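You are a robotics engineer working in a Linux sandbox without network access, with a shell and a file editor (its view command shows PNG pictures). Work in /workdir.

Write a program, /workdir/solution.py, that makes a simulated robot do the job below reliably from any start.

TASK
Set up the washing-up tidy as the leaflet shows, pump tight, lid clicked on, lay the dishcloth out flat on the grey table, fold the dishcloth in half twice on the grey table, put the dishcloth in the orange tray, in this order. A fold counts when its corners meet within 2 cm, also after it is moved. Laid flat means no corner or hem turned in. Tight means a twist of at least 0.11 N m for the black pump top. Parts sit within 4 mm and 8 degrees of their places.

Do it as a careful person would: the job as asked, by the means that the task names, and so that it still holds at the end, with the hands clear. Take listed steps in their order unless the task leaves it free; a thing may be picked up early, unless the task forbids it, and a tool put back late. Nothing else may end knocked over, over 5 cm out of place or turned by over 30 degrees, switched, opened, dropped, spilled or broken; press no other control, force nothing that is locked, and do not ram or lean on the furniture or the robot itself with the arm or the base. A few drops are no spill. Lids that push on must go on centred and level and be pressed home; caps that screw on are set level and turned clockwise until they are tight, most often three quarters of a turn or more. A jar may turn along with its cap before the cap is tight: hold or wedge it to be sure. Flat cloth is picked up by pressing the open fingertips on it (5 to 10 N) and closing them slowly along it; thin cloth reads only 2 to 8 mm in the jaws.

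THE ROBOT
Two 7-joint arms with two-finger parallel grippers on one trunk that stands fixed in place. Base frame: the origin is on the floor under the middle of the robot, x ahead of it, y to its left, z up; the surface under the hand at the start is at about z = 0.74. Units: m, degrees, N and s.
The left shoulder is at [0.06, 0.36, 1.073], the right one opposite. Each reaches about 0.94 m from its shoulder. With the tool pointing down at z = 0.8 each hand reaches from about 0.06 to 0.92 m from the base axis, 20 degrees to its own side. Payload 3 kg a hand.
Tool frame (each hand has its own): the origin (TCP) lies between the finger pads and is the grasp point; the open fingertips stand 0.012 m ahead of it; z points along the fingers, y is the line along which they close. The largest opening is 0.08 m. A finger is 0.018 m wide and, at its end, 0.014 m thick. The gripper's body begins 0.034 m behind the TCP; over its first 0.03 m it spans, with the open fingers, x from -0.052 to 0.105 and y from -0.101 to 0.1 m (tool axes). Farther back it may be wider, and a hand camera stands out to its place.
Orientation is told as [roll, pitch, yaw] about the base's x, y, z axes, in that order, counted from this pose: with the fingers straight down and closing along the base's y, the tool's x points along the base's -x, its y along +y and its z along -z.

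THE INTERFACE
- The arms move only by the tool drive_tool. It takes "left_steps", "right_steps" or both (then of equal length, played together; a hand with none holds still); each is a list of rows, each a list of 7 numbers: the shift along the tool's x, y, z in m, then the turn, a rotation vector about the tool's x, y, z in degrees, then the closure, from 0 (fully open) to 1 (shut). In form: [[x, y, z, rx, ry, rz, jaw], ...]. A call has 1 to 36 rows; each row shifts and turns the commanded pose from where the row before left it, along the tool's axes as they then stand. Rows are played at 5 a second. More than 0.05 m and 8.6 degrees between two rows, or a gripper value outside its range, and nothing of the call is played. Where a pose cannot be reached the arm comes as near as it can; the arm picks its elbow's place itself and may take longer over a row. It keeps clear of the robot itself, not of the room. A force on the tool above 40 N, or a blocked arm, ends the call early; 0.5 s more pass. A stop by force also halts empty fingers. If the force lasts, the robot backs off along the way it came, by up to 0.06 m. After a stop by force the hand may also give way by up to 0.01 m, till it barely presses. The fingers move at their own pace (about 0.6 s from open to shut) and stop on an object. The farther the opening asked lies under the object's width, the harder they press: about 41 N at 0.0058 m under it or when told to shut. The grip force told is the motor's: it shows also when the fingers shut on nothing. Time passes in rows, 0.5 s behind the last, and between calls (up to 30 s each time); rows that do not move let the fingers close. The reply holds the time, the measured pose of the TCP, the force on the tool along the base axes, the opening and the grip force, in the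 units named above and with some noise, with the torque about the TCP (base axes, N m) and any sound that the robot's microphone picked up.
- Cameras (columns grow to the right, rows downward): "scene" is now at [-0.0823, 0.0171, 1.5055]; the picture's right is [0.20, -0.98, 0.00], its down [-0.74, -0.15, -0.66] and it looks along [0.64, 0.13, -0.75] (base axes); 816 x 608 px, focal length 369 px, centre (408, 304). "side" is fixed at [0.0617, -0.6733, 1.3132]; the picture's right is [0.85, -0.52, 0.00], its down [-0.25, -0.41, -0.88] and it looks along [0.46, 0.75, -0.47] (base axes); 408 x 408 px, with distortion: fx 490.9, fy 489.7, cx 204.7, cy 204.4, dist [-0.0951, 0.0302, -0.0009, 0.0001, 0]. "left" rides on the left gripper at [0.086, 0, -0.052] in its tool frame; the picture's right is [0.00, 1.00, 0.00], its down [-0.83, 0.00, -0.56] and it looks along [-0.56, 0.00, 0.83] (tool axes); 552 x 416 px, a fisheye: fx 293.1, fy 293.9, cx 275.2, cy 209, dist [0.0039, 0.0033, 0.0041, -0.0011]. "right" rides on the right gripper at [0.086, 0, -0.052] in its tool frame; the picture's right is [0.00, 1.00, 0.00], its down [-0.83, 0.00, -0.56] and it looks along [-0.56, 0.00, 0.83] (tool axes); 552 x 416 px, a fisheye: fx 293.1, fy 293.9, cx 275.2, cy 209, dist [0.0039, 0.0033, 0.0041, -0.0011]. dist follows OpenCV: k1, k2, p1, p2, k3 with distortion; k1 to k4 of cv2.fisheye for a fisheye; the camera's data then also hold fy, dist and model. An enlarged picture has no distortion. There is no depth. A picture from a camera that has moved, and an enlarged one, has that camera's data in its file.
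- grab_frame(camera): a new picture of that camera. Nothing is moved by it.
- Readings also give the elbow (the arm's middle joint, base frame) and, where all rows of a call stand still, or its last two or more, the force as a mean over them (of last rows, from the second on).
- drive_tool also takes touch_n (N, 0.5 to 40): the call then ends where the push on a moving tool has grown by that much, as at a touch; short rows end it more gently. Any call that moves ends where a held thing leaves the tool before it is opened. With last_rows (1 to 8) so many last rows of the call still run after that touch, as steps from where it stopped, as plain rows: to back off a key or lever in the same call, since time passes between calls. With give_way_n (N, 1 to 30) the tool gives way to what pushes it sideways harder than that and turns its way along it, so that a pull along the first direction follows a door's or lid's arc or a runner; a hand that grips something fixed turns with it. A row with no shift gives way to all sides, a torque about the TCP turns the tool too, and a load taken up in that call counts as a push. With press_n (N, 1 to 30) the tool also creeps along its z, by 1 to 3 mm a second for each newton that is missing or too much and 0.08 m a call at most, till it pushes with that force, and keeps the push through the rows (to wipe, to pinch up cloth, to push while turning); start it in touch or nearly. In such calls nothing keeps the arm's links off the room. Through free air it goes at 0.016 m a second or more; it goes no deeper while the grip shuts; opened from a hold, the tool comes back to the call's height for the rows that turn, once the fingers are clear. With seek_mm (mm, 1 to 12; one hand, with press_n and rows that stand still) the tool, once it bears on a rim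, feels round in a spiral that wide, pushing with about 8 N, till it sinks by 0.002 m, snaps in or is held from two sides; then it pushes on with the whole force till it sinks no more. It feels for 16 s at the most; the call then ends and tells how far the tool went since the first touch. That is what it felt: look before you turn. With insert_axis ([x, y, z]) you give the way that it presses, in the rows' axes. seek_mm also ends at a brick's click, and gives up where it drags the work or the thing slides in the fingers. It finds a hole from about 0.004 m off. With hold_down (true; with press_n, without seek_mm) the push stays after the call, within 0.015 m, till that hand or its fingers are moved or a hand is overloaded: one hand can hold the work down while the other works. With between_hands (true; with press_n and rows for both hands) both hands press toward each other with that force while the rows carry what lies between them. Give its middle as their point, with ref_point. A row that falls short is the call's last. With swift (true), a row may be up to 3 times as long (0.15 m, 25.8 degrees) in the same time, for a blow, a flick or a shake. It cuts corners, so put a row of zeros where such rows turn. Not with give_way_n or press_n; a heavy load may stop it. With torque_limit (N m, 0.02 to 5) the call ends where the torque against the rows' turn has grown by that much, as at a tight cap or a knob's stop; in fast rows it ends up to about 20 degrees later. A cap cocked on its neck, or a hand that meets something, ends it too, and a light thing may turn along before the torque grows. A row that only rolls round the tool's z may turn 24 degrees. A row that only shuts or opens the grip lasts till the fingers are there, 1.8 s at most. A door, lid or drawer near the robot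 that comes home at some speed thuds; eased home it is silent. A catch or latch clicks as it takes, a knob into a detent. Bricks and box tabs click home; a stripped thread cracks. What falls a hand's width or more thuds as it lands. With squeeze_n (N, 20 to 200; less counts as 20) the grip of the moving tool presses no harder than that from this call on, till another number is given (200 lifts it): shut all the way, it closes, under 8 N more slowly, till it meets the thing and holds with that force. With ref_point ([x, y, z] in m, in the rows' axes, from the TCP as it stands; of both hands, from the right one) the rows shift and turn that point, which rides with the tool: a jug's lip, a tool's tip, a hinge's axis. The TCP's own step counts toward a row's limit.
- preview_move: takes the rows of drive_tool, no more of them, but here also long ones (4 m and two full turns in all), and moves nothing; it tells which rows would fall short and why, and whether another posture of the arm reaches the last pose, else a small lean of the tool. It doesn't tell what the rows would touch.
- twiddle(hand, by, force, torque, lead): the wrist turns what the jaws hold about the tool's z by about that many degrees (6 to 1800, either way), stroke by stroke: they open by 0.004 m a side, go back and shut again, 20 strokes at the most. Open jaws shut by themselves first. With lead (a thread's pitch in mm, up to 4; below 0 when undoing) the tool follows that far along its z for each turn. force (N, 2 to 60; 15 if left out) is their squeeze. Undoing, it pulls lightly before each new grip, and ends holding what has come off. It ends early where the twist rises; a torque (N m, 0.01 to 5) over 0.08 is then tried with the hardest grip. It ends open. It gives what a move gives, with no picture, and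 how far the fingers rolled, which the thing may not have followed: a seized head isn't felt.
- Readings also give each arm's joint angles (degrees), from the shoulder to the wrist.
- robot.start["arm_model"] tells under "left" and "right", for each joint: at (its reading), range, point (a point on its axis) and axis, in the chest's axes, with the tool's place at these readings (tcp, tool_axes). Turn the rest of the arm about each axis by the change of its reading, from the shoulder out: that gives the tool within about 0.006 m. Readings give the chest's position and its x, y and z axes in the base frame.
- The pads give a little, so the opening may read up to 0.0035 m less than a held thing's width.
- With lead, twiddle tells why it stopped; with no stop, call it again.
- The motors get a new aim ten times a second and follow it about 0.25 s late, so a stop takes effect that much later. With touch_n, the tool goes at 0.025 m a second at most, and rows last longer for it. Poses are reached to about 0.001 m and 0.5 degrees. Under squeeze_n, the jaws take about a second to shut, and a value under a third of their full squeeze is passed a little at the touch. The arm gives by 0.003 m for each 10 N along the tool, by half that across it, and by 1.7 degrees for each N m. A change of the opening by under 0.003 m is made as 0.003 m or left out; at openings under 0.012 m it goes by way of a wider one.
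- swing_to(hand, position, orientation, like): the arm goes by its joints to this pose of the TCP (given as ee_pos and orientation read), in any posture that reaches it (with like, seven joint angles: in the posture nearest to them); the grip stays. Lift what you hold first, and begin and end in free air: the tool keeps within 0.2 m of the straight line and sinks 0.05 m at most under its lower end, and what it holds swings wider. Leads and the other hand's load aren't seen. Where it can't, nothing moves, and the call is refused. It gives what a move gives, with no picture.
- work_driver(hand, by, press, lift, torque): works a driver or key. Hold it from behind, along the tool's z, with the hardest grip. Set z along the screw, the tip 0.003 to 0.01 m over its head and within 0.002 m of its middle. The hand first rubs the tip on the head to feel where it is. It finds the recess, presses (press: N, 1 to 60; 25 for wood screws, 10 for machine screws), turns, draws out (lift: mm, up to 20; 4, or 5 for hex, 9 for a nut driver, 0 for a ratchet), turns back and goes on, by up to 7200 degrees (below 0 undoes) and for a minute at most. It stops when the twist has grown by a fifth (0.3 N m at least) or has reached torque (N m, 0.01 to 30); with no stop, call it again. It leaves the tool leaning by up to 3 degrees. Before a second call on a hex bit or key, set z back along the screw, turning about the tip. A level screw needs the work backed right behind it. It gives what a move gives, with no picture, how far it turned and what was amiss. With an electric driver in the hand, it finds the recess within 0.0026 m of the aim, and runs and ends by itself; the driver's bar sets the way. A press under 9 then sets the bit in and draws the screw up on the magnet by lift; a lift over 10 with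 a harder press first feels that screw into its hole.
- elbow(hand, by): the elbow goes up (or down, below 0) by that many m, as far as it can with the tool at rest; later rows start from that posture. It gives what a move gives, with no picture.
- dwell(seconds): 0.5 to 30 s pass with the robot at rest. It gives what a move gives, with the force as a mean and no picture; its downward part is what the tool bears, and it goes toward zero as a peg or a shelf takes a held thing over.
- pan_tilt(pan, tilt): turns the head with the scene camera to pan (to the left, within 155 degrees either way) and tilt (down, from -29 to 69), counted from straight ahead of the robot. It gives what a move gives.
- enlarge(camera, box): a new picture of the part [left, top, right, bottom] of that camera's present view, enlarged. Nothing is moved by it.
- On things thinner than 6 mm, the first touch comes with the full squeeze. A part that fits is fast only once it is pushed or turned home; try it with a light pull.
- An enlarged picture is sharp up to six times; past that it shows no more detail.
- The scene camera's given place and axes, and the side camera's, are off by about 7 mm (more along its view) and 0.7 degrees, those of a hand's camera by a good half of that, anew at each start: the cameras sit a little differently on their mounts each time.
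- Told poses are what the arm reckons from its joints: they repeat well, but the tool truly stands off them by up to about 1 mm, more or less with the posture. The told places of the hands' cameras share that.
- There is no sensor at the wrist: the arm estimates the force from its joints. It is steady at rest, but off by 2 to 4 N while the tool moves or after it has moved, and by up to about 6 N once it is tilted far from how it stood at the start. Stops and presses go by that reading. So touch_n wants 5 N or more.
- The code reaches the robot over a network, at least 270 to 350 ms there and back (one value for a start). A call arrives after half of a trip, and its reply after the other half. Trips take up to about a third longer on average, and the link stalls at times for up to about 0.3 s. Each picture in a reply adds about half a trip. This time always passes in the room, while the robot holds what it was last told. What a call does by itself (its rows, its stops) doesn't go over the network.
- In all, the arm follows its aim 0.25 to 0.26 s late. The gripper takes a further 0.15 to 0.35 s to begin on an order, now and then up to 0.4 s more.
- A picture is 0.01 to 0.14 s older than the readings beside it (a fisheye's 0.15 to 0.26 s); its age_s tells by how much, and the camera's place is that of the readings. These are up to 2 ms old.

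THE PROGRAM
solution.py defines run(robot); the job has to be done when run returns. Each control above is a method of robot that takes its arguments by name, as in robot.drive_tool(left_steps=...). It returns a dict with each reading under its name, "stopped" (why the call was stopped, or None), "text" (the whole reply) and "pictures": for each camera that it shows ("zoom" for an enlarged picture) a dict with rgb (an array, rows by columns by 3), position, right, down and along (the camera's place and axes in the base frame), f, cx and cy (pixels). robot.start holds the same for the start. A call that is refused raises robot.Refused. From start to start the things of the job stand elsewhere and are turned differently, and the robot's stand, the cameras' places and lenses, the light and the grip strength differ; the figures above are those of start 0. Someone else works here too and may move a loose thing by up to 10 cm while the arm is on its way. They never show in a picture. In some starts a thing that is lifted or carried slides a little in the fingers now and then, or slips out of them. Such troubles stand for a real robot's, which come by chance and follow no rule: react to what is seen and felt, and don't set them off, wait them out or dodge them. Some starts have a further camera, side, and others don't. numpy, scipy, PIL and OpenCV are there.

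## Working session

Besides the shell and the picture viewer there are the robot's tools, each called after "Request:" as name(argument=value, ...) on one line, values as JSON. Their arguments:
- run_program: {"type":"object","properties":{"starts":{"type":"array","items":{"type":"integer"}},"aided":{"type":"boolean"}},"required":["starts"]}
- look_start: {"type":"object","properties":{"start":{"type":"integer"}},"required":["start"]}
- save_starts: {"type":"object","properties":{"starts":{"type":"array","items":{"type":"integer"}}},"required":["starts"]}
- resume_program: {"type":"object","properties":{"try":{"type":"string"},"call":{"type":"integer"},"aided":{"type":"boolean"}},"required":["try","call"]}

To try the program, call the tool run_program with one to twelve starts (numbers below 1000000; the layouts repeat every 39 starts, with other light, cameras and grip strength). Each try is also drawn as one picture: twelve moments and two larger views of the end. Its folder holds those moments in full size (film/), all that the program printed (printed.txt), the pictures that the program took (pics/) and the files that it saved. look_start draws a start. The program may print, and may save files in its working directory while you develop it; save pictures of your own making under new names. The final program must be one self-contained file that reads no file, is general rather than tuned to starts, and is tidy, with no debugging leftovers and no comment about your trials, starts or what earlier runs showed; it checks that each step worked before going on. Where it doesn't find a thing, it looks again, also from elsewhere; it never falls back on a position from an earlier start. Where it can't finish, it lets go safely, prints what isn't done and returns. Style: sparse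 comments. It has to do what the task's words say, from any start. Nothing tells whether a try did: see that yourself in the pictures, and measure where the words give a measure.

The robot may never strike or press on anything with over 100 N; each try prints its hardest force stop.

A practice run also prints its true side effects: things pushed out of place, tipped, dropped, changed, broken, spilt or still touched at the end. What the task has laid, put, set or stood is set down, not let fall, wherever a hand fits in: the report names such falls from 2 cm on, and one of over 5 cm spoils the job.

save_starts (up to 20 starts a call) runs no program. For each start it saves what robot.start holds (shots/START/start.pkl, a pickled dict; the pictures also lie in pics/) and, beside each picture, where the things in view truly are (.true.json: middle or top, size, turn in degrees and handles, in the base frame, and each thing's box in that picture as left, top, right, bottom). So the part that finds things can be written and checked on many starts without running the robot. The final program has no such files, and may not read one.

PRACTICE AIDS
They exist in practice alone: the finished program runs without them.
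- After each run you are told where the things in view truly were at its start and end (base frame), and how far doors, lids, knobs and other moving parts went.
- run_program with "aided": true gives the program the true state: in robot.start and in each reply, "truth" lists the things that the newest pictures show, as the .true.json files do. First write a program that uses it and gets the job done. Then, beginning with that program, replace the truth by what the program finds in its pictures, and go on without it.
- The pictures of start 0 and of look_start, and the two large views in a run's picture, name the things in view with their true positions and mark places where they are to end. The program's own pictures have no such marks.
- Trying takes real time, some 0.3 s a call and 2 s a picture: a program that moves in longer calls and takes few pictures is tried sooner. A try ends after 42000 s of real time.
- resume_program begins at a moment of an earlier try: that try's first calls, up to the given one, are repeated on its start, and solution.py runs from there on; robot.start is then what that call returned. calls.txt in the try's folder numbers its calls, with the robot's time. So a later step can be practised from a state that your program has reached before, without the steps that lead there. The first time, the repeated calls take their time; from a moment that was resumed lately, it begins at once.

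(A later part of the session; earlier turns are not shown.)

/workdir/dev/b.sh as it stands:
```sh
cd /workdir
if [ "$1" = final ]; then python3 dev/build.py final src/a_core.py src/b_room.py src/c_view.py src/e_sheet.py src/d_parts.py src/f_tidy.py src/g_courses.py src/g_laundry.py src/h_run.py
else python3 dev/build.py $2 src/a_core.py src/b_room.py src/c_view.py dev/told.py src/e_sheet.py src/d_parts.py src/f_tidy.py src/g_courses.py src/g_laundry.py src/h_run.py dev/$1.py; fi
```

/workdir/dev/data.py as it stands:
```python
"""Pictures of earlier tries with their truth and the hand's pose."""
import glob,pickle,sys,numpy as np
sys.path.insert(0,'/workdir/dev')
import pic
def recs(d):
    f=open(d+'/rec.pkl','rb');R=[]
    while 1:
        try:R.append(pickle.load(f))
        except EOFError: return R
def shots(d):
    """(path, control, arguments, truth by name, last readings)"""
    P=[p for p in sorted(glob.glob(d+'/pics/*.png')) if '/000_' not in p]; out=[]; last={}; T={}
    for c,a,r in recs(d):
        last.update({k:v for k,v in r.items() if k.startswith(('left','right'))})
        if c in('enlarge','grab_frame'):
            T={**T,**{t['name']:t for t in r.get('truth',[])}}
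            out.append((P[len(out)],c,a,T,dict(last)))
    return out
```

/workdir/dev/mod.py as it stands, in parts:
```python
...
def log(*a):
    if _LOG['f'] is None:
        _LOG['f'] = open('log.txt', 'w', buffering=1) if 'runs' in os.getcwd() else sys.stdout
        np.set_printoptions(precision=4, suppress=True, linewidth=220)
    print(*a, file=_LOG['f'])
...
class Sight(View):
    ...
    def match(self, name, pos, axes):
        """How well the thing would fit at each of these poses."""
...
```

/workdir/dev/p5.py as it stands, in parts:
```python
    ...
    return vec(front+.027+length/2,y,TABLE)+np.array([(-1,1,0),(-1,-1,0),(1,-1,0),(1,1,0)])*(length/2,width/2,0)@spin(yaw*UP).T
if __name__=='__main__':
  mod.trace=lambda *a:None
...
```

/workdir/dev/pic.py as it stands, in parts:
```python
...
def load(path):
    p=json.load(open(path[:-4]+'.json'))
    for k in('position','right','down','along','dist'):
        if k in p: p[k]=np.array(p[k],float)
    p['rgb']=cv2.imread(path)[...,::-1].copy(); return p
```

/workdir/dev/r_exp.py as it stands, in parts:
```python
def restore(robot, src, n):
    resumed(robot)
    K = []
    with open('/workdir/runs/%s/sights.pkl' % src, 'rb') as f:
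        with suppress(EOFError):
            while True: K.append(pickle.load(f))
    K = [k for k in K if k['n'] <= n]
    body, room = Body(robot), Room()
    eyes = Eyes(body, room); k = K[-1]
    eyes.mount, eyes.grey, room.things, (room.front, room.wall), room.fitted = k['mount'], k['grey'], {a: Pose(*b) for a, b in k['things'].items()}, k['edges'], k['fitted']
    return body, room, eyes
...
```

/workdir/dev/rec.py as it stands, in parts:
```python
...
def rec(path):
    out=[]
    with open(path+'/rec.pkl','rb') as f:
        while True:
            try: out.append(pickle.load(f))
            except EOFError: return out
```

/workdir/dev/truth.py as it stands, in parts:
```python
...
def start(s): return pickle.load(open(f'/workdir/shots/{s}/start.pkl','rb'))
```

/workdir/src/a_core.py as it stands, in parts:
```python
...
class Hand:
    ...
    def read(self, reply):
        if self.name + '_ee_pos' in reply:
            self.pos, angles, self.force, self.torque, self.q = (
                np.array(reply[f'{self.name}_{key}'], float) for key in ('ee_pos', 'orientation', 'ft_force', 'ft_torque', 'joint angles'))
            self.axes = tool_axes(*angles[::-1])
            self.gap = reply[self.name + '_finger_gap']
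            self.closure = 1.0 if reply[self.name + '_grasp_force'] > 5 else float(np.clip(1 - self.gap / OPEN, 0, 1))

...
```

```bash
cd /workdir; sed -n '440,900p' runs/047_start4018/log.txt | cut -c1-200 | uniq -c | sed -n '96,135p'; ls dev; cat dev/p4.py
```

```text
      1 PLAN brush 12.1 75.0 0.052 room 0.0096 0.0137
      1   #340 t826.7 drive[1]  L[0.5234,0.3049,1.1242] o[0.1,11.9,-119.8] F[-0.9,-1.1,-0.4] T[0.27,0.04,0.22] g0.0517  
      1   #341 t831.2 swing  L[0.3148,0.3371,0.8841] o[0.0,-15.0,40.4] F[-1.2,-0.9,-1.0] T[0.16,-0.08,0.03] g0.0517  
      1   #342 t834.1 drive[2] {'touch_n': 8} L[0.3143,0.3374,0.8337] o[0.1,-15.0,40.8] F[-1.6,-0.5,0.3] T[0.25,-0.06,0.15] g0.0517  
      1   #343 t-1.0 grab_ {'camera': 'left'}   
      1    SEEN brush fit 1.24 at [0.3534 0.3704 0.7635] yaw -139 moved [-0.8 -0.5] err [24.4 21.4] true yaw 132 tilt 92 foot 0.734
      1   #344 t836.5 drive[1]  L[0.3142,0.3365,0.8235] o[0.2,-15.0,40.9] F[-1.2,-0.2,0.3] T[0.05,-0.05,0.08] g0.0517  
      1   #345 t841.8 drive[2] {'touch_n': 8} L[0.3156,0.3354,0.7941] o[0.3,-14.8,41.1] F[0.4,0.2,0.0] T[0.07,0.27,0.26] g0.0517  
      1   #346 t843.4 drive[1]  L[0.3157,0.3355,0.7942] o[0.3,-14.8,41.1] F[0.3,0.2,0.0] T[0.09,0.23,0.24] g0.0000  
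      1    gap 0.0
      1 TROUBLE the grip on the brush has missed
      1   #347 t844.5 drive[1]  L[0.3157,0.3355,0.7942] o[0.3,-14.8,41.1] F[0.3,0.1,-0.1] T[0.1,0.24,0.24] g0.0000  
      1   #348 t845.7 drive[1]  L[0.3159,0.3356,0.795] o[0.3,-14.8,41.1] F[-0.4,-0.1,-0.4] T[-0.05,-0.09,0.16] g0.0110  
      1   #349 t848.1 drive[8]  L[0.3163,0.3352,0.9403] o[0.2,-14.9,41.1] F[-0.6,0.0,0.4] T[0.18,0.01,0.1] g0.0110  
      1   #350 t852.8 swing  L[0.5719,0.329,1.1596] o[0.1,21.8,30.1] F[-0.6,-2.1,-1.9] T[0.16,-0.18,0.24] g0.0110  
      1   #351 t-1.0 enlar {'camera': 'left', 'box': [110, 0, 440, 295]}   {'1.20 times; it has an f, cx and cy of its own': ''}
      1   #352 t855.3 swing  L[0.4944,0.2684,1.122] o[-0.1,6.8,50.0] F[0.9,-0.3,-1.1] T[0.16,0.04,0.07] g0.0110  
      1   #353 t-1.0 enlar {'camera': 'left', 'box': [110, 0, 440, 295]}   {'1.20 times; it has an f, cx and cy of its own': ''}
      1   #354 t860.8 swing  L[0.5238,0.3048,1.1242] o[-0.1,12.1,-120.2] F[-1.4,-2.5,-0.1] T[0.21,-0.22,0.05] g0.0110  
      1   #355 t-1.0 enlar {'camera': 'left', 'box': [110, 0, 440, 295]}   {'1.20 times; it has an f, cx and cy of its own': ''}
      1    guesses [('base', np.float32(0.81)), ('base', np.float32(0.81))]
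      1    SEEN base fit 2.07 at [0.6385 0.3321 0.74  ] yaw -77 err [-0.5  0.1] true yaw -78 tilt 0 foot 0.740
      1    SEEN tin fit 2.24 at [0.5841 0.497  0.74  ] yaw 0 err [ 1.1 -1. ] true yaw -160 tilt 0 foot 0.740
      1    SEEN lid fit 1.90 at [0.3699 0.125  0.74  ] yaw 0 err [-0.1  1. ] true yaw 59 tilt 0 foot 0.740
      1    SEEN block fit 2.39 at [0.5052 0.3549 0.74  ] yaw 55 err [ 0.2 -0.1] true yaw -125 tilt 0 foot 0.740
      1    guesses [('brush', np.float32(0.65)), ('brush', np.float32(0.39)), ('lying brush', np.float32(1.14)), ('lying brush', np.float32(0.77))]
      1    SEEN brush fit 1.36 at [0.3542 0.371  0.7635] yaw -139 err [25.2 22. ] true yaw 132 tilt 92 foot 0.734
      1 PLAN brush 11.5 75.0 0.052 room 0.0096 0.0137
      1 PLAN brush 11.6 75.0 0.052 room 0.0096 0.0137
      1   #356 t872.8 drive[1]  L[0.5239,0.3048,1.1242] o[-0.1,12.1,-120.1] F[-1.3,-2.5,-0.1] T[0.19,-0.22,0.04] g0.0524  
      1   #357 t877.3 swing  L[0.3148,0.3371,0.883] o[0.0,-15.2,40.7] F[0.6,-1.5,-0.5] T[0.39,-0.03,0.34] g0.0524  
      1   #358 t880.3 drive[2] {'touch_n': 8} L[0.3145,0.3369,0.8334] o[0.0,-15.0,40.7] F[-2.0,-1.5,-0.2] T[0.28,-0.32,0.19] g0.0524  
      1   #359 t-1.0 grab_ {'camera': 'left'}   
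      1    SEEN brush fit 1.25 at [0.3534 0.3702 0.7635] yaw -139 moved [-0.8 -0.7] err [24.4 21.2] true yaw 132 tilt 92 foot 0.734
      1   #360 t882.5 drive[1]  L[0.3138,0.3363,0.8231] o[0.2,-14.8,40.8] F[-1.9,-1.6,-1.0] T[0.29,0.01,0.19] g0.0524  
      1   #361 t883.5 drive[2] {'touch_n': 8} L[0.3139,0.3364,0.8244] o[0.1,-15.0,40.7] F[-1.2,-2.0,-1.5] T[0.49,-0.02,0.15] g0.0524  
      1   #362 t885.3 drive[1]  L[0.3139,0.3364,0.8244] o[0.1,-15.0,40.7] F[-1.2,-2.1,-1.3] T[0.5,-0.01,0.15] g0.0000  
      1    gap 0.0
      1 TROUBLE the grip on the brush has missed
      1   #363 t886.3 drive[1]  L[0.3139,0.3364,0.8244] o[0.1,-15.0,40.7] F[-1.3,-2.1,-1.3] T[0.49,-0.01,0.14] g0.0000  
__pycache__
a.sh
aided.py
asm0.py
b.sh
build.py
bx.sh
c1.py
c1b.py
c2.py
c3.py
c4.py
cl0.py
cl1.py
cl2.py
cl3.py
cl4.py
data.py
devhead.py
ds.py
e_sheet_old.py
exp1.py
f1.py
f2.py
fake.py
fits.py
folds.py
fp.py
g.sh
g1.py
h.sh
inh.py
k1.py
k2.py
keep.py
kin0.py
ks.py
lay.py
lay2.py
lay3.py
lg.sh
lib0.py
mod.py
mounts.pkl
mv.py
obs0.pkl
obs1.pkl
p1.py
p2.py
p3.py
p4.py
p5.py
p6.py
p7.py
p8.py
p9.py
pic.py
plan_view.py
ps.py
q.py
q1.py
q10.py
q11.py
q12.py
q13.py
q14.py
q15.py
q16.py
q17.py
q2.py
q3.py
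q4.py
q5.py
q6.py
q7.py
q8.py
q9.py
r_asm.py
r_cloth.py
r_exp.py
r_lie.py
r_mix.py
r_res.py
r_scoop.py
rec.py
res.txt
s1.py
s2.py
s3.py
s4.py
s5.py
s6.py
seen.pkl
sh1.py
sheet.py
short.py
surveys.py
t1.py
t2.py
t3.py
told.py
tr.py
truth.py
tw.py
tw2.py
tw3.py
v
v1.py
v10.py
v11.py
v12.py
v13.py
v14.py
v15.py
v16.py
v17.py
v18.py
v19.py
v2.py
v20.py
v21.py
v22.py
v23.py
v24.py
v3.py
v4.py
v5.py
v6.py
v7.py
v8.py
v9.py
vd.py
x.py
x0.py
x1.py
x2.py
y1.py
y2.py
z1.py
z10.py
z11.py
z12.py
z13.py
z14.py
z15.py
z16.py
z2.py
z3.py
z4.py
z5.py
z6.py
z7.py
z8.py
z9.py
"""Smoke test of the assembly code with a stand-in robot."""
from p1 import *
n=int(sys.argv[1]); true=layout(n)
class F2(Fake):
    width=0.03
    def reply(s):
        r=Fake.reply(s)
        if s.gap['left']<0.001: r['left_finger_gap']=F2.width-0.001
        r['pictures']={**r['pictures'],'zoom':r['pictures']['left']}; return r
    def drive_tool(s,**kw):
        r=Fake.drive_tool(s,**kw)
        if s.gap['left']<0.001: r['left_finger_gap']=F2.width-0.001
        if 'touch_n' in kw and kw['touch_n']==6: pass
        return r
real_settle=mod.settle
real_scan=mod.scan; seen={}
def scan(name,*a,**k):
    if 'lying' in name: real_scan(name,*a,**k); return [toppled(name[6:],vec(0.5,0.15,0),150)]
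    return [true.things[name]]
def settle(name,sights,pose,reach,turn=0.0):
    real_settle(name,sights,pose,reach,turn)
    if name in ('bottle','brush','tin') and lies(pose):
        seen[name]=seen.get(name,0)+1; return pose,5*(seen[name]<4)
    return pose,(2.0 if name.endswith('well') or pose.pos[2]<TABLE+.003 or any(p.axes[2,2]<.7 for p in [pose]) or reach!=0.008 else 0.1)
if len(sys.argv)>2: mod.scan=scan; mod.settle=settle
osd=Tidy.screw_down
def sd(self): F2.width=0.034; return osd(self)
Tidy.screw_down=sd
op=Tidy.pick
def pick(self,name,st,width): F2.width=width; return op(self,name,st,width)
Tidy.pick=pick
Tidy.lower=(lambda f:lambda s,p,sl:0*f(s,p,sl))(Tidy.lower)
mod.trace=lambda *a:None; mod.start_no=lambda:int(os.environ.get('S',117))
t0=time.time(); mod.run(F2(n)); print(time.time()-t0)
```

```bash
cd /workdir/dev; cat rec.py | head -30; cat devhead.py | head -70; cat short.py
```

```text
import pickle
def rec(path):
    out=[]
    with open(path+'/rec.pkl','rb') as f:
        while True:
            try: out.append(pickle.load(f))
            except EOFError: return out
import os, sys, time, pickle
_LOG = {'f': None, 't0': time.time(), 'n': 0, 'truth': {}, 'rec': []}
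def log(*a):
    if _LOG['f'] is None:
        _LOG['f'] = open('log.txt', 'w', buffering=1) if 'runs' in os.getcwd() else sys.stdout
        np.set_printoptions(precision=4, suppress=True, linewidth=220)
    print(*a, file=_LOG['f'])
def start_no():
    return int(os.getcwd().split('start')[-1].split('_')[0])
def trace(body, control, arguments, reply):
    _LOG['n'] += 1
    for t in reply.get('truth', []) or []:
        _LOG['truth'][t['name']] = t
    opts = {k: (np.round(v, 3).tolist() if isinstance(v, (list, float)) else v) for k, v in arguments.items() if not k.endswith('_steps') and k not in ('like', 'position', 'orientation', 'hand', 'insert_axis')}
    hands = [h for h in (body.left, body.right) if h.name + '_steps' in arguments or arguments.get('hand') == h.name]
    n = [len(v) for k, v in arguments.items() if k.endswith('_steps')][:1]
    known = ('stopped', 'text', 't', 'chest position', 'chest axes', 'head pan, tilt', 'pictures', 'truth', 'taken')
    extra = {k: v for k, v in reply.items() if k not in known and not k.startswith(('left', 'right', 'stopped'))}
    s = ' '.join('%s%s o%s F%s T%s g%.4f' % (h.name[0].upper(), h.pos.tolist(), reply[h.name + '_orientation'], h.force.tolist(), np.round(h.torque, 2).tolist(), h.gap) for h in hands if h.name + '_ee_pos' in reply)
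    extra.update({k[-10:]: v for k, v in reply.items() if k.endswith('mean force') and any(k.startswith(h.name) for h in hands) and 'press_n' in arguments})
    log('  #%d t%.1f %s%s %s %s %s %s' % (_LOG['n'], reply.get('t', -1), control[:5], n or '', opts or '', s.replace(', ', ','), 'STOP:' + reply['stopped'].split('; the comm')[0].replace('stopped in ', '').replace('the force on the tool changed by as much as was asked', 'touch') if reply.get('stopped') else '', extra or ''))
    _LOG['rec'].append((control, arguments, {k: v for k, v in reply.items() if k != 'pictures'}))
    if 'runs' in os.getcwd():
        with open('rec.pkl', 'ab') as f: pickle.dump(_LOG['rec'][-1], f)
    if reply.get('t', 0) > _LOG.get('cap', 1e9): raise TimeoutError('cap')
def resumed(robot):
    """Fills in what a resumed start lacks; tells whether this is a resumed run."""
    if 'arm_model' in robot.start and robot.start.get('t', 0) == 0: return False
    s = pickle.load(open('/workdir/shots/0/start.pkl', 'rb'))
    log('resumed with', [k for k in robot.start if not k.startswith(('left', 'right'))])
    robot.start.setdefault('arm_model', s['arm_model'])
    return True
"""short.py RUN...: calls whose rows fell short."""
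import pickle,glob,sys,re,collections
for d in sorted(glob.glob('/workdir/runs/*_start*')):
    if d.split('/')[3][:3] not in sys.argv[1:]: continue
    R=[]
    with open(d+'/rec.pkl','rb') as f:
        while True:
            try: R.append(pickle.load(f))
            except EOFError: break
    phase={}; cur=''
    for l in open(d+'/log.txt'):
        m=re.match(r'(FOLD|STOW|TURN|SPREAD|SLIDE|SMOOTH|SWIVEL|PLAN \w+|DRAG)',l)
        if m: cur=m.group(1) if m.group(1)!='SLIDE' else cur.split('/')[0]+'/S'
        if l.startswith('CLOTH'): cur=cur.split('/')[0]
        m=re.match(r'  #(\d+)',l)
        if m: phase[int(m.group(1))]=cur
    for n,(c,a,r) in enumerate(R,1):
        t=r.get('text','')
        m=re.search(r'[^\n]*(short|not reach|near as)[^\n]*',t)
        if m: print(d.split('/')[3],n,phase.get(n),m.group(0)[:230])
```

```bash
cd /workdir/dev; python3 - <<'E'
from rec import rec
R=rec('/workdir/runs/047_start4018')
for n in (299,322,345,361):
    c,a,r=R[n-1]; print(n, r['left_joint angles'], r['left_elbow']); print('   ', [l for l in r['text'].split('\n') if 'short' in l or 'reach' in l][:2])
import pickle
s=pickle.load(open('/workdir/shots/0/start.pkl','rb')); print(s['arm_model']['left']['range'])
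E
python3 short.py 045 046 047 | cut -c1-260 | head -40
```

```text
299 [95.2, 35.5, -47.5, 163.1, 125.7, 12.9, -32.5] [0.1, 0.1269, 1.2981]
    []
322 [97.9, 37.4, -49.7, 164.2, 124.4, 15.5, -29.7] [0.09, 0.1188, 1.292]
    []
345 [-20.1, 21.4, 50.0, 174.0, 67.5, -32.8, 3.0] [0.2362, 0.357, 1.348]
    ['left hand out of reach, approached as far as the arm can: row 2 (row 2: joint 4, 6 at its end (1 is at the shoulder); short by 0.031 m and 0.0 degrees)']
361 [59.9, 4.2, -21.5, 174.1, 86.9, -13.2, -7.9] [0.136, 0.2889, 1.3831]
    ['left hand out of reach, approached as far as the arm can: row 1 (row 1: joint 4 at its end (1 is at the shoulder); short by 0.031 m and 0.0 degrees)']
[[-164.0, 164.0], [-99.0, 99.0], [-164.0, 164.0], [6.0, 174.0], [-164.0, 164.0], [-33.0, 179.0], [-209.0, 119.0]]
046_start245 433 STOW right hand out of reach, approached as far as the arm can: row 4 (row 4: the arm would meet the robot's body; short by 0.004 m and 0.0 degrees)
046_start249 415 STOW right hand out of reach, approached as far as the arm can: row 4 (row 4: the arm would meet the robot's body; short by 0.005 m and 0.0 degrees)
046_start251 510 STOW right hand out of reach, approached as far as the arm can: row 3 (row 3: the arm would meet the robot's body; short by 0.005 m and 0.0 degrees)
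047_start4018 345 PLAN brush left hand out of reach, approached as far as the arm can: row 2 (row 2: joint 4, 6 at its end (1 is at the shoulder); short by 0.031 m and 0.0 degrees)
047_start4018 361 PLAN brush left hand out of reach, approached as far as the arm can: row 1 (row 1: joint 4 at its end (1 is at the shoulder); short by 0.031 m and 0.0 degrees)
047_start4018 377 PLAN brush left hand out of reach, approached as far as the arm can: row 1 (row 1: joint 4 at its end (1 is at the shoulder); short by 0.031 m and 0.0 degrees)
047_start4018 393 PLAN brush left hand out of reach, approached as far as the arm can: row 1 (row 1: joint 4 at its end (1 is at the shoulder); short by 0.031 m and 0.0 degrees)
047_start4018 409 PLAN brush left hand out of reach, approached as far as the arm can: row 2 (row 2: joint 4, 6 at its end (1 is at the shoulder); short by 0.031 m and 0.0 degrees)
047_start4018 425 PLAN brush left hand out of reach, approached as far as the arm can: row 1 (row 1: joint 4 at its end (1 is at the shoulder); short by 0.031 m and 0.0 degrees)
047_start4018 441 PLAN brush left hand out of reach, approached as far as the arm can: row 2 (row 2: joint 4, 6 at its end (1 is at the shoulder); short by 0.031 m and 0.0 degrees)
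047_start4018 457 PLAN brush left hand out of reach, approached as far as the arm can: row 1 (row 1: joint 4 at its end (1 is at the shoulder); short by 0.031 m and 0.0 degrees)
047_start4018 473 PLAN brush left hand out of reach, approached as far as the arm can: row 2 (row 2: joint 4, 6 at its end (1 is at the shoulder); short by 0.031 m and 0.0 degrees)
```

```bash
cd /workdir/dev; cat q16.py; python3 q16.py 2>&1 | cut -c1-200 | head -60
```

```text
import glob,re
for d in sorted(glob.glob('/workdir/runs/0[234]*_start*')):
    try: L=open(d+'/log.txt').read().split('\n')
    except: continue
    done=any('DONE setting' in l for l in L); out=[]
    for i,l in enumerate(L):
        if 'DONE setting' in l: break
        if 'left the tool' in l and l.startswith('  #') and ' R[' not in l:
            name=next((m.split()[1] for m in L[i::-1] if m.startswith('PLAN ') and m.split()[1] in ('bottle','pump','dish','brush','tin','lid')),None)
            nm=next((m.split()[1] for m in L[i::-1] if 'SEEN' in m and 'moved' in m and m.split()[1] in ('bottle','pump','dish','brush','tin','lid')),None)
            seen=next((m for m in L[i:] if 'SEEN %s '%nm in m),'')
            t=re.search(r'tilt (\d+) foot ([-\d.]+)',seen)
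            out.append('%s %s tilt %s foot %s'%(nm,l.split()[2][:5],*(t.groups() if t else '??')))
    if out: print(d[14:],'OK ' if done else 'BAD',' | '.join(out),[l[:50] for l in L if l.startswith('FAILED')])
026_start51 BAD pump drive tilt 17 foot 0.787 ['FAILED the grip on the pump has missed']
026_start55 BAD pump swing tilt 108 foot 0.727 ['FAILED the pump is not where it was']
027_start42 BAD dish drive tilt 0 foot 0.740 | tin swing tilt 90 foot 0.739 ['FAILED cannot find the tin']
027_start55 BAD brush drive tilt 0 foot 0.740 []
030_start42 BAD tin drive tilt 90 foot 0.735 ['FAILED cannot find the tin']
031_start118 OK  bottle swing tilt 0 foot 0.740 []
031_start121 BAD bottle drive tilt 0 foot 0.740 ['FAILED the pump does not go into its place']
031_start129 OK  dish drive tilt 0 foot 0.740 ['FAILED cap']
031_start134 BAD brush drive tilt 92 foot 0.736 ['FAILED something is in the way']
031_start42 BAD bottle drive tilt 90 foot 0.740 | bottle drive tilt 90 foot 0.737 ['FAILED the base is not where it was']
032_start161 BAD brush drive tilt ? foot ? []
033_start2031 BAD bottle drive tilt ? foot ? []
033_start2038 BAD brush swing tilt ? foot ? | tin swing tilt ? foot ? []
034_start2067 OK  bottle drive tilt 90 foot 0.730 | tin drive tilt 90 foot 0.736 []
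034_start2070 BAD dish drive tilt 0 foot 0.740 | tin drive tilt 90 foot 0.739 ['FAILED something is in the way']
034_start2072 OK  tin swing tilt 90 foot 0.732 []
034_start2077 BAD brush swing tilt 92 foot 0.729 | brush drive tilt 92 foot 0.729 | brush swing tilt 92 foot 0.730 ['FAILED the tin cannot be reached']
038_start158 OK  dish drive tilt 0 foot 0.740 []
038_start171 BAD bottle drive tilt 90 foot 0.730 ['FAILED the pump cannot be reached']
045_start195 OK  tin drive tilt 0 foot 0.740 []
046_start236 BAD bottle drive tilt 91 foot 0.728 | dish swing tilt 0 foot 0.740 | tin drive tilt 90 foot 0.731 ['FAILED the tin cannot be reached']
046_start242 OK  tin drive tilt 90 foot 0.733 | tin drive tilt 0 foot 0.740 []
046_start243 BAD brush swing tilt 150 foot 0.728 ['FAILED cannot find the brush']
046_start245 OK  pump drive tilt 108 foot 0.727 []
046_start246 BAD pump drive tilt 108 foot -0.013 ['FAILED cannot find the pump']
046_start249 OK  tin drive tilt 0 foot 0.740 []
046_start251 OK  tin drive tilt 90 foot 0.739 []
047_start4022 BAD dish swing tilt 0 foot 0.762 ['FAILED cannot find the dish']
047_start4029 OK  bottle drive tilt 0 foot 0.740 | tin drive tilt 0 foot 0.740 []
```

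```bash
cd /workdir/dev; cat > w1.py <<'E'
import pickle,sys,cv2,numpy as np
def sights(run):
    out=[]
    with open('/workdir/runs/%s/sights.pkl'%run,'rb') as f:
        while True:
            try: out.append(pickle.load(f))
            except EOFError: return out
if __name__=='__main__':
    ims=[]
    for a in sys.argv[1:]:
        run,n=a.split(':'); S=sights(run); s=[s for s in S if s['n']>=int(n) and not s['wide']][0]
        im=cv2.imdecode(s['picture']['rgb'],1)[...,::-1].copy(); print(run,s['n'],im.shape)
        im=cv2.resize(im,(660,590)); cv2.putText(im,a,(5,20),0,0.6,(0,255,255),2); ims.append(im)
    while len(ims)%3: ims.append(ims[0]*0)
    cv2.imwrite('/tmp/w1.png',np.vstack([np.hstack(ims[i:i+3]) for i in range(0,len(ims),3)]))
E
for r in 047_start4017 047_start4022 047_start4027 046_start243 047_start4033 047_start4021; do echo $r; grep -n -m1 -B14 "COAX\|FAILED" ../runs/$r/log.txt | grep -o "#[0-9]* t-1.0 enlar" | tail -3 | tr '\n' ' '; echo; done
```

```text
047_start4017
#210 t-1.0 enlar #212 t-1.0 enlar #214 t-1.0 enlar 
047_start4022
#397 t-1.0 enlar #399 t-1.0 enlar #401 t-1.0 enlar 
047_start4027
#49 t-1.0 enlar 
046_start243
#239 t-1.0 enlar #241 t-1.0 enlar #243 t-1.0 enlar 
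047_start4033
#342 t-1.0 enlar #344 t-1.0 enlar #346 t-1.0 enlar 
047_start4021
#314 t-1.0 enlar #316 t-1.0 enlar #318 t-1.0 enlar 
```

```bash
cd /workdir/dev; python3 w1.py 047_start4017:210 047_start4022:397 047_start4027:49 046_start243:239 047_start4033:342 047_start4021:314
```

```text
047_start4017 210 (552, 552, 3)
047_start4022 397 (552, 552, 3)
047_start4027 49 (552, 552, 3)
046_start243 239 (552, 552, 3)
047_start4033 342 (552, 552, 3)
047_start4021 314 (552, 552, 3)
```

View /tmp/w1.png

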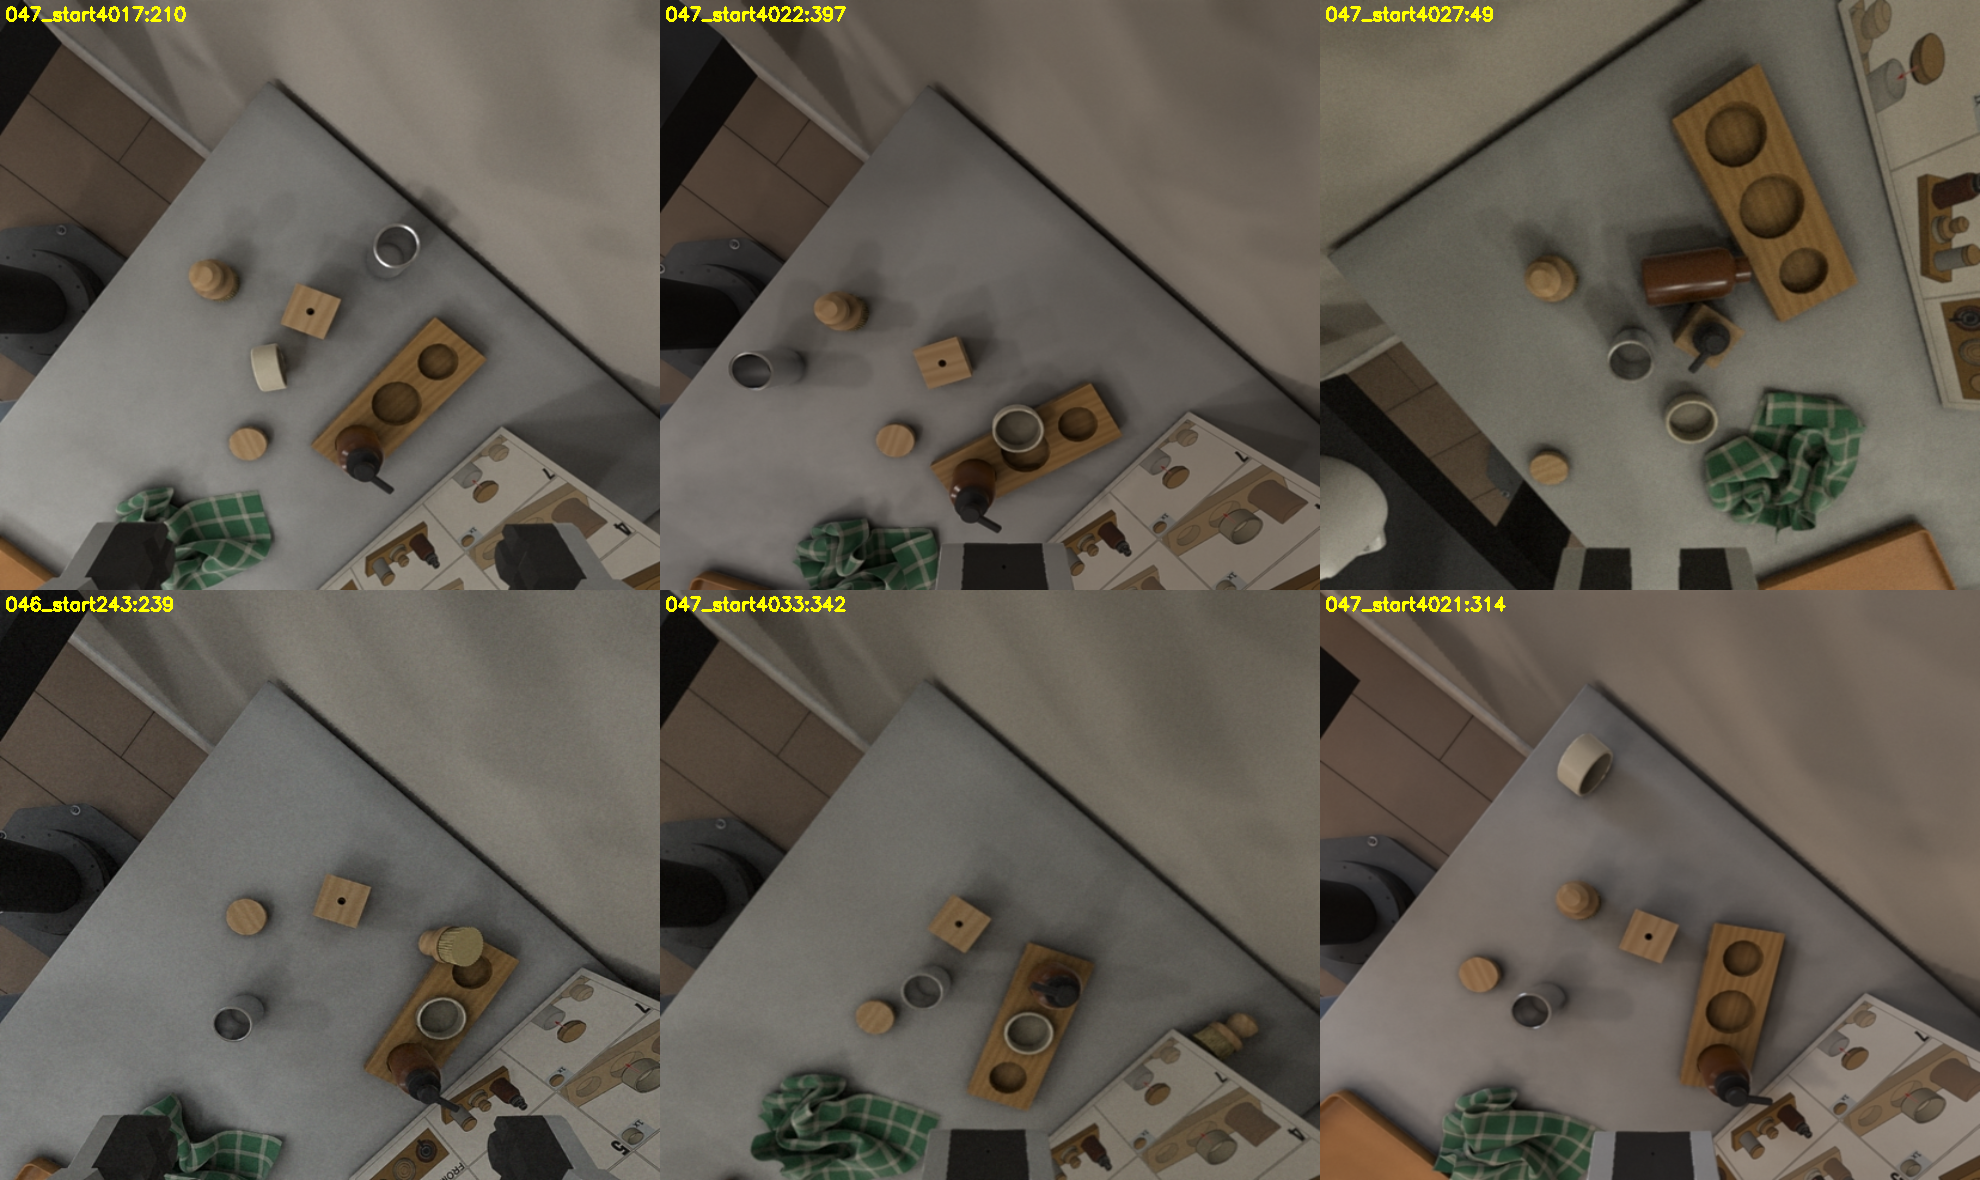

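```bash
cd /workdir/dev; python3 - <<'E'
import glob,re
from rec import rec
for d in sorted(glob.glob('/workdir/runs/04[4-7]*_start*')):
    L=open(d+'/log.txt').read().split('\n')
    if not any('REFUSED' in l for l in L): continue
    R=rec(d); n=0; cnt={}
    for l in L:
        m=re.match(r'  #(\d+)',l)
        if m: n=int(m.group(1))
        if 'REFUSED' in l: cnt[n]=cnt.get(n,0)+1
    for n,c in cnt.items():
        if c<3: continue
        r=next(x[2] for x in R[n-1::-1] if 'left_joint angles' in x[2]); nx=R[n]
        h=nx[1].get('hand','left')
        print(d[14:],n,c,h,[round(x) for x in r[h+'_joint angles']],r[h+'_ee_pos'],'->',nx[0],[round(x) for x in nx[2].get(h+'_joint angles',[])])
E
```

```text
046_start237 53 3 left [29, 9, -19, 129, -33, 56, -55] [0.5612, 0.3461, 0.9378] -> swing_to [9, 19, 7, 115, -41, 92, -131]
046_start242 233 40 left [43, -8, -33, 158, 141, -5, -144] [0.3925, 0.3555, 0.8821] -> drive_tool [43, -8, -33, 158, 141, -5, -144]
046_start242 258 40 left [44, -8, -34, 158, 137, -5, -140] [0.393, 0.3584, 0.8822] -> drive_tool [44, -8, -34, 158, 137, -5, -140]
046_start242 283 40 left [43, -8, -33, 158, 136, -5, -139] [0.3929, 0.3587, 0.8823] -> drive_tool [43, -8, -33, 158, 136, -5, -139]
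046_start242 308 11 left [43, -7, -30, 159, 127, -4, -128] [0.4037, 0.3524, 0.882] -> swing_to [48, -19, -23, 163, 83, 2, -74]
047_start4018 301 11 left [60, -5, -28, 161, 137, -25, -68] [0.3125, 0.3265, 0.8839] -> swing_to [64, -17, -36, 165, 113, -21, -76]
047_start4018 302 29 left [64, -17, -36, 165, 113, -21, -76] [0.3651, 0.3241, 0.909] -> drive_tool [64, -17, -36, 165, 113, -21, -76]
047_start4018 324 24 left [64, -6, -33, 162, 135, -26, -66] [0.3102, 0.332, 0.8839] -> swing_to [114, -19, -72, 153, 116, -22, -71]
047_start4018 325 16 left [114, -19, -72, 153, 116, -22, -71] [0.387, 0.1879, 0.9104] -> drive_tool [114, -19, -72, 153, 116, -22, -71]
```

```bash
cd /workdir; cat src/c_view.py; cat dev/p1.py | head -40; cat dev/fits.py | head -30
```

```text
# ---------------------------------------------------------------- pictures

LENS_AT = vec(0.086, 0, -0.052)
CLEAR_SIGHT = unit(vec(-0.375, 0, 0.927))  # middle of what a hand camera sees past the fingers


class View:
    """A picture and its camera; `mount` corrects the camera's place and turn in the frame `holder`."""

    def __init__(self, picture, holder=np.eye(3), mount=np.zeros(6)):
        self.rgb = np.asarray(picture['rgb'], np.float32)
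        self.told = Pose(vec(picture['position']), Rotation.from_matrix(np.c_[picture['right'], picture['down'], picture['along']]).as_matrix())
        self.focal = vec(picture['f'], picture.get('fy', picture['f']))
        self.centre = vec(picture['cx'], picture['cy'])
        self.fisheye = np.r_[1, picture['dist']][::-1] if picture.get('model') == 'fisheye' else None
        self.holder = holder
        self.correct(mount)

    def correct(self, mount):
        self.pos = self.told.pos + self.holder @ mount[:3]
        self.axes = spin(self.holder @ mount[3:]) @ self.told.axes

    def project(self, points):
        d = (points - self.pos) @ self.axes
        if self.fisheye is None:
            return self.centre + self.focal * d[..., :2] / np.maximum(d[..., 2:], 1e-6)
        off = np.maximum(norm(d[..., :2]), 1e-9)
        angle = np.arctan2(off, d[..., 2])
        return self.centre + self.focal * d[..., :2] * (angle * np.polyval(self.fisheye, angle ** 2) / off)[..., None]

    def rays(self, pixels):
        flat = (pixels - self.centre) / self.focal
        depth = np.ones(flat.shape[:-1])
        if self.fisheye is not None:
            angle = off = np.maximum(norm(flat), 1e-9)
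            for _ in range(4):
                angle = off / np.polyval(self.fisheye, angle ** 2)
            depth = off / np.tan(angle)
        return unit(np.concatenate([flat, depth[..., None]], -1)) @ self.axes.T

    def on_plane(self, pixels, z):
        rays = self.rays(pixels)
        return self.pos + rays * ((z - self.pos[2]) / rays[..., 2])[..., None]

    def shows(self, points):
        pixels = self.project(points)
        return pixels.min() > 8 and (self.rgb.shape[1::-1] - pixels).min() > 8

    def sample(self, points, image=None):
        pixels = self.project(points).astype(np.float32)
        return cv2.remap(self.rgb if image is None else image, pixels[..., 0], pixels[..., 1], cv2.INTER_LINEAR)


def disc(radius):
    return cv2.getStructuringElement(cv2.MORPH_ELLIPSE, (2 * radius + 1,) * 2)


def ground_grid(centre, half, step, yaw=0.0):
    """Points of a level square, rows running against its x and columns against its y."""
    line = -np.arange(-half, half + step / 2, step)
    return centre + line[:, None, None] * heading(yaw) + line[None, :, None] * heading(yaw + 90)


def viewpoints(target, distance, leans=(0, 10, 20), yaws=np.arange(-180, 180, 15.0)):
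    options = []
    for lean in leans:
        for yaw in yaws:
            axes = tool_axes(yaw, 22 - lean)
            options.append((target - axes @ (distance * CLEAR_SIGHT + LENS_AT), axes, abs(lean - leans[0]) / 10, None))
    return options
"""Planning of all assembly steps on the saved layouts."""
import sys,time; sys.path.insert(0,'/workdir/dev')
from fake import *
from told import NAMES
def layout(n):
    T=truth(n); room=Room(); t=T['grey table']['top']; room.front=t[0]-0.357; room.wall=t[1]+0.459
    for k,t in T.items():
        name=NAMES.get(k)
        if k=='dishcloth': room.cloth=balls([vec(np.array(t['centre'][:2])+d,TABLE+.008) for d in lattice(*[np.arange(-.05,.051,.025)]*2)],.02)
        if name in(None,'leaflet'): continue
        c=np.array(t['centre'])
        if name!='pump': room.things[name]=upright(at_height(c,TABLE),t['yaw'])
        elif t['tilt']<20: room.things[name]=upright(c-.0085*heading(t['yaw']-90)-.045*UP,t['yaw']-90)
        else:
            y=t['yaw']-90+62.6*(t['tilt']>100); room.things[name]=lying(c+.014*heading(y)-.007*heading(y+90),y,1,t['tilt']>100)
    return room
if __name__=='__main__':
  for n in map(int,sys.argv[1:]):
    print('=====',n); f=Fake(n); body=Body(f); room=layout(n); job=Tidy(body,room,None); t0=time.time()
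    mod.trace=lambda *a:None
    body.right.park(room.solids()); body.left.park(room.solids())
    for name in list(PARTS)[:int(os.environ.get('N',6))]:
        try:
            h=body.left; st=job.plan(name)
            if not st and name=='pump':
                def pick(name,stations,width):
                    s=h.swing(stations,room.solids()); print('   end grip %.1f room %.4f'%(s.cost,s.room)); job.g=s.tag; room.things.pop(name); return s.tag
                class Ey:
                    def survey(s):
                        P=h.aim; room.things['pump']=Pose(P.pos-RISE*UP-P.axes@job.g.axes.T@job.g.pos,P.axes@job.g.axes.T)
                job.pick=pick; job.eyes=Ey(); job.lay_pump_free(); st=job.plan(name)
            if not st: raise Trouble('no plan')
            s=h.swing(st,room.solids()); grip=s.tag
            h.load=spheres_of(name,Pose(-grip.pos@grip.axes,grip.axes.T)); room.things.pop(name)
            h.swing(job.puts(name,grip),room.solids(),level=None if name=='pump' else 12)
        except Trouble as e: print('   !!!',name,e)
        h.load=np.zeros((0,4))
        room.things[name]=upright(room.seat(name),bearing(room.things['base'].axes[:,0])-90); room.fitted.append(name)
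        if name=='pump':
            try: h.swing(job.plan_strokes(),room.solids())
import sys,glob,re,collections,numpy as np
F=collections.defaultdict(list)
for run in sys.argv[1:]:
  for d in sorted(glob.glob('/workdir/runs/%s_start*'%run)):
    for l in open(d+'/log.txt'):
        m=re.match(r'\s+SEEN (.*) fit ([-\d.]+) at \[(.*?)\]',l)
        if not m: continue
        z=float(m[3].split()[2]); e=re.search(r'err \[(.*?)\].*tilt (\S+)',l)
        err=np.hypot(*map(float,e[1].split())) if e else -1
        key=(m[1],'confirm' if 'moved' in l else 'survey(rel)','high' if z>0.743 else 'table','LY' if e and float(e[2])>45 else '')
        F[key].append((float(m[2]),err))
for k in sorted(F):
    a=np.array(F[k]); good=a[a[:,1]<(6 if not k[3] and k[0]!='pump' else 60)]; bad=a[a[:,1]>=(6 if not k[3] and k[0]!='pump' else 60)]
    print(' '.join(k).ljust(34),'n',len(good),'fit',np.percentile(good[:,0],[0,5,50,100]).round(2) if len(good) else '','err',np.percentile(good[:,1],[50,95,100]).round(1) if len(good) else '','| bad',[(f,round(e)) for f,e in bad.tolist()][:8])
```

```bash
cd /workdir; sh dev/b.sh r_mix mod; cd dev; cat surveys.py | head -40; python3 - <<'E'
import glob
from rec import rec
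import numpy as np
tot=0;neg=[]
for d in sorted(glob.glob('/workdir/runs/04[5-7]*_start*')):
    R=rec(d); n=0
    for c,a,r in R:
        if c=='swing_to':
            q=r[a['hand']+'_joint angles']; tot+=1
            if q[5]<5 or abs(q[4])>100: neg.append((d[14:],a['hand'],[round(x) for x in q],r[a['hand']+'_ee_pos']))
print(tot,len(neg))
for x in neg[:40]: print(x)
E
```

```text
"""Cloth survey pictures of earlier tries: (tag, picture, truth)."""
import sys,glob,pickle; sys.path.insert(0,'/workdir/dev')
import data,pic,numpy as np
def surveys(pattern):
    out=[]
    for d in sorted(glob.glob('/workdir/runs/'+pattern)):
        try: S=data.shots(d)
        except Exception as e: print(d,e); continue
        for p,c,a,T,last in S:
            if c=='enlarge' and a['camera'] in('right','left') and 'dishcloth' in T: out.append((d.split('/')[-1][1:].replace('start','')+'/'+p.split('/')[-1][:3],p,T['dishcloth']))
    return out
if __name__=='__main__':
    S=surveys('01[345]_*'); pickle.dump(S,open('/workdir/dev/v/surveys.pkl','wb')); print(len(S))
3740 111
('045_start195', 'left', [-3, 24, 1, 116, 116, 38, -141], [0.7369, 0.3284, 0.9382])
('045_start195', 'right', [32, -2, -2, 158, -112, 18, 49], [0.3877, -0.1451, 0.8667])
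('045_start195', 'right', [33, -2, -2, 158, -113, 18, 50], [0.3872, -0.1477, 0.8666])
('045_start195', 'left', [34, 0, 0, 156, -108, 20, 47], [0.3871, 0.127, 0.8666])
('045_start195', 'right', [34, 0, 1, 155, -105, 20, 46], [0.3863, -0.1163, 0.8668])
('045_start195', 'left', [35, 2, 3, 153, -100, 21, 44], [0.3878, 0.0937, 0.8671])
('045_start196', 'right', [46, -6, 2, 167, -103, 26, 57], [0.2887, -0.1236, 0.8467])
('045_start196', 'left', [7, -8, 43, 162, -113, 16, 68], [0.2884, 0.0786, 0.867])
('045_start199', 'right', [31, 0, 4, 156, -106, 20, 46], [0.3879, -0.1191, 0.8675])
('045_start199', 'right', [34, 0, 0, 155, -105, 20, 46], [0.3879, -0.1175, 0.8673])
('045_start199', 'left', [32, -2, -3, 158, -114, 18, 49], [0.3883, 0.158, 0.8677])
('045_start199', 'left', [33, 0, 1, 156, -107, 20, 47], [0.3883, 0.1245, 0.8671])
('045_start202', 'left', [15, 8, -8, 136, 102, 17, -28], [0.61, 0.317, 0.9376])
('045_start202', 'left', [24, 21, -27, 121, 114, 13, -112], [0.6822, 0.4315, 0.9374])
('045_start202', 'right', [38, -7, -2, 164, -107, 21, 50], [0.3382, -0.1415, 0.8668])
('045_start202', 'right', [38, -7, -1, 164, -107, 21, 50], [0.3375, -0.1422, 0.8673])
('045_start202', 'right', [38, -8, -2, 165, -107, 21, 50], [0.3381, -0.1461, 0.8673])
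('045_start202', 'left', [40, -6, -1, 163, -105, 22, 49], [0.3382, 0.1299, 0.8672])
('045_start202', 'right', [42, -5, -1, 162, -101, 23, 48], [0.3357, -0.1156, 0.8668])
('045_start204', 'right', [28, -5, -1, 162, -102, 24, 36], [0.3884, -0.1977, 0.8665])
('045_start204', 'right', [29, -5, -1, 162, -101, 24, 37], [0.3879, -0.1915, 0.8672])
('045_start204', 'right', [-10, -4, 39, 158, -116, 16, 52], [0.3853, -0.1616, 0.8676])
('045_start204', 'left', [33, 0, 2, 155, -104, 20, 46], [0.3884, 0.1147, 0.8674])
('045_start204', 'right', [-4, -1, 37, 156, -110, 19, 49], [0.3888, -0.1348, 0.8668])
('045_start205', 'left', [3, -10, 46, 163, -117, 14, 72], [0.2881, 0.0933, 0.8667])
('045_start207', 'right', [-10, 4, 33, 151, -116, 17, 46], [0.4394, -0.1617, 0.8671])
('045_start207', 'left', [24, 5, 5, 149, -109, 17, 43], [0.4387, 0.1279, 0.8668])
('045_start207', 'right', [-8, 4, 32, 151, -116, 17, 46], [0.4392, -0.1642, 0.8671])
('045_start207', 'left', [26, 6, 4, 148, -106, 18, 42], [0.4393, 0.1154, 0.8668])
('045_start207', 'right', [24, 4, 4, 150, -110, 17, 44], [0.4359, -0.1326, 0.867])
('045_start208', 'right', [39, -7, -2, 165, -107, 22, 50], [0.3359, -0.1416, 0.8673])
('045_start208', 'right', [40, -7, -1, 164, -105, 22, 49], [0.3344, -0.1376, 0.8675])
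('045_start208', 'right', [39, -8, -2, 165, -106, 21, 49], [0.3365, -0.1425, 0.8677])
('045_start208', 'right', [39, -8, -2, 165, -108, 21, 50], [0.3366, -0.1478, 0.8673])
('045_start208', 'left', [39, -6, 0, 163, -105, 22, 49], [0.3361, 0.1309, 0.8658])
('045_start208', 'right', [42, -5, 0, 162, -101, 23, 48], [0.3363, -0.1161, 0.867])
('045_start209', 'left', [86, 9, -83, 151, 155, 7, 36], [0.4584, 0.3911, 0.8769])
('045_start209', 'left', [50, 12, -42, 132, 134, 8, -46], [0.6044, 0.3405, 0.9379])
('045_start209', 'left', [0, 26, 1, 110, 112, 22, -128], [0.7515, 0.3524, 0.9382])
('045_start209', 'right', [30, -3, -1, 159, -115, 18, 50], [0.3868, -0.1609, 0.8675])
```

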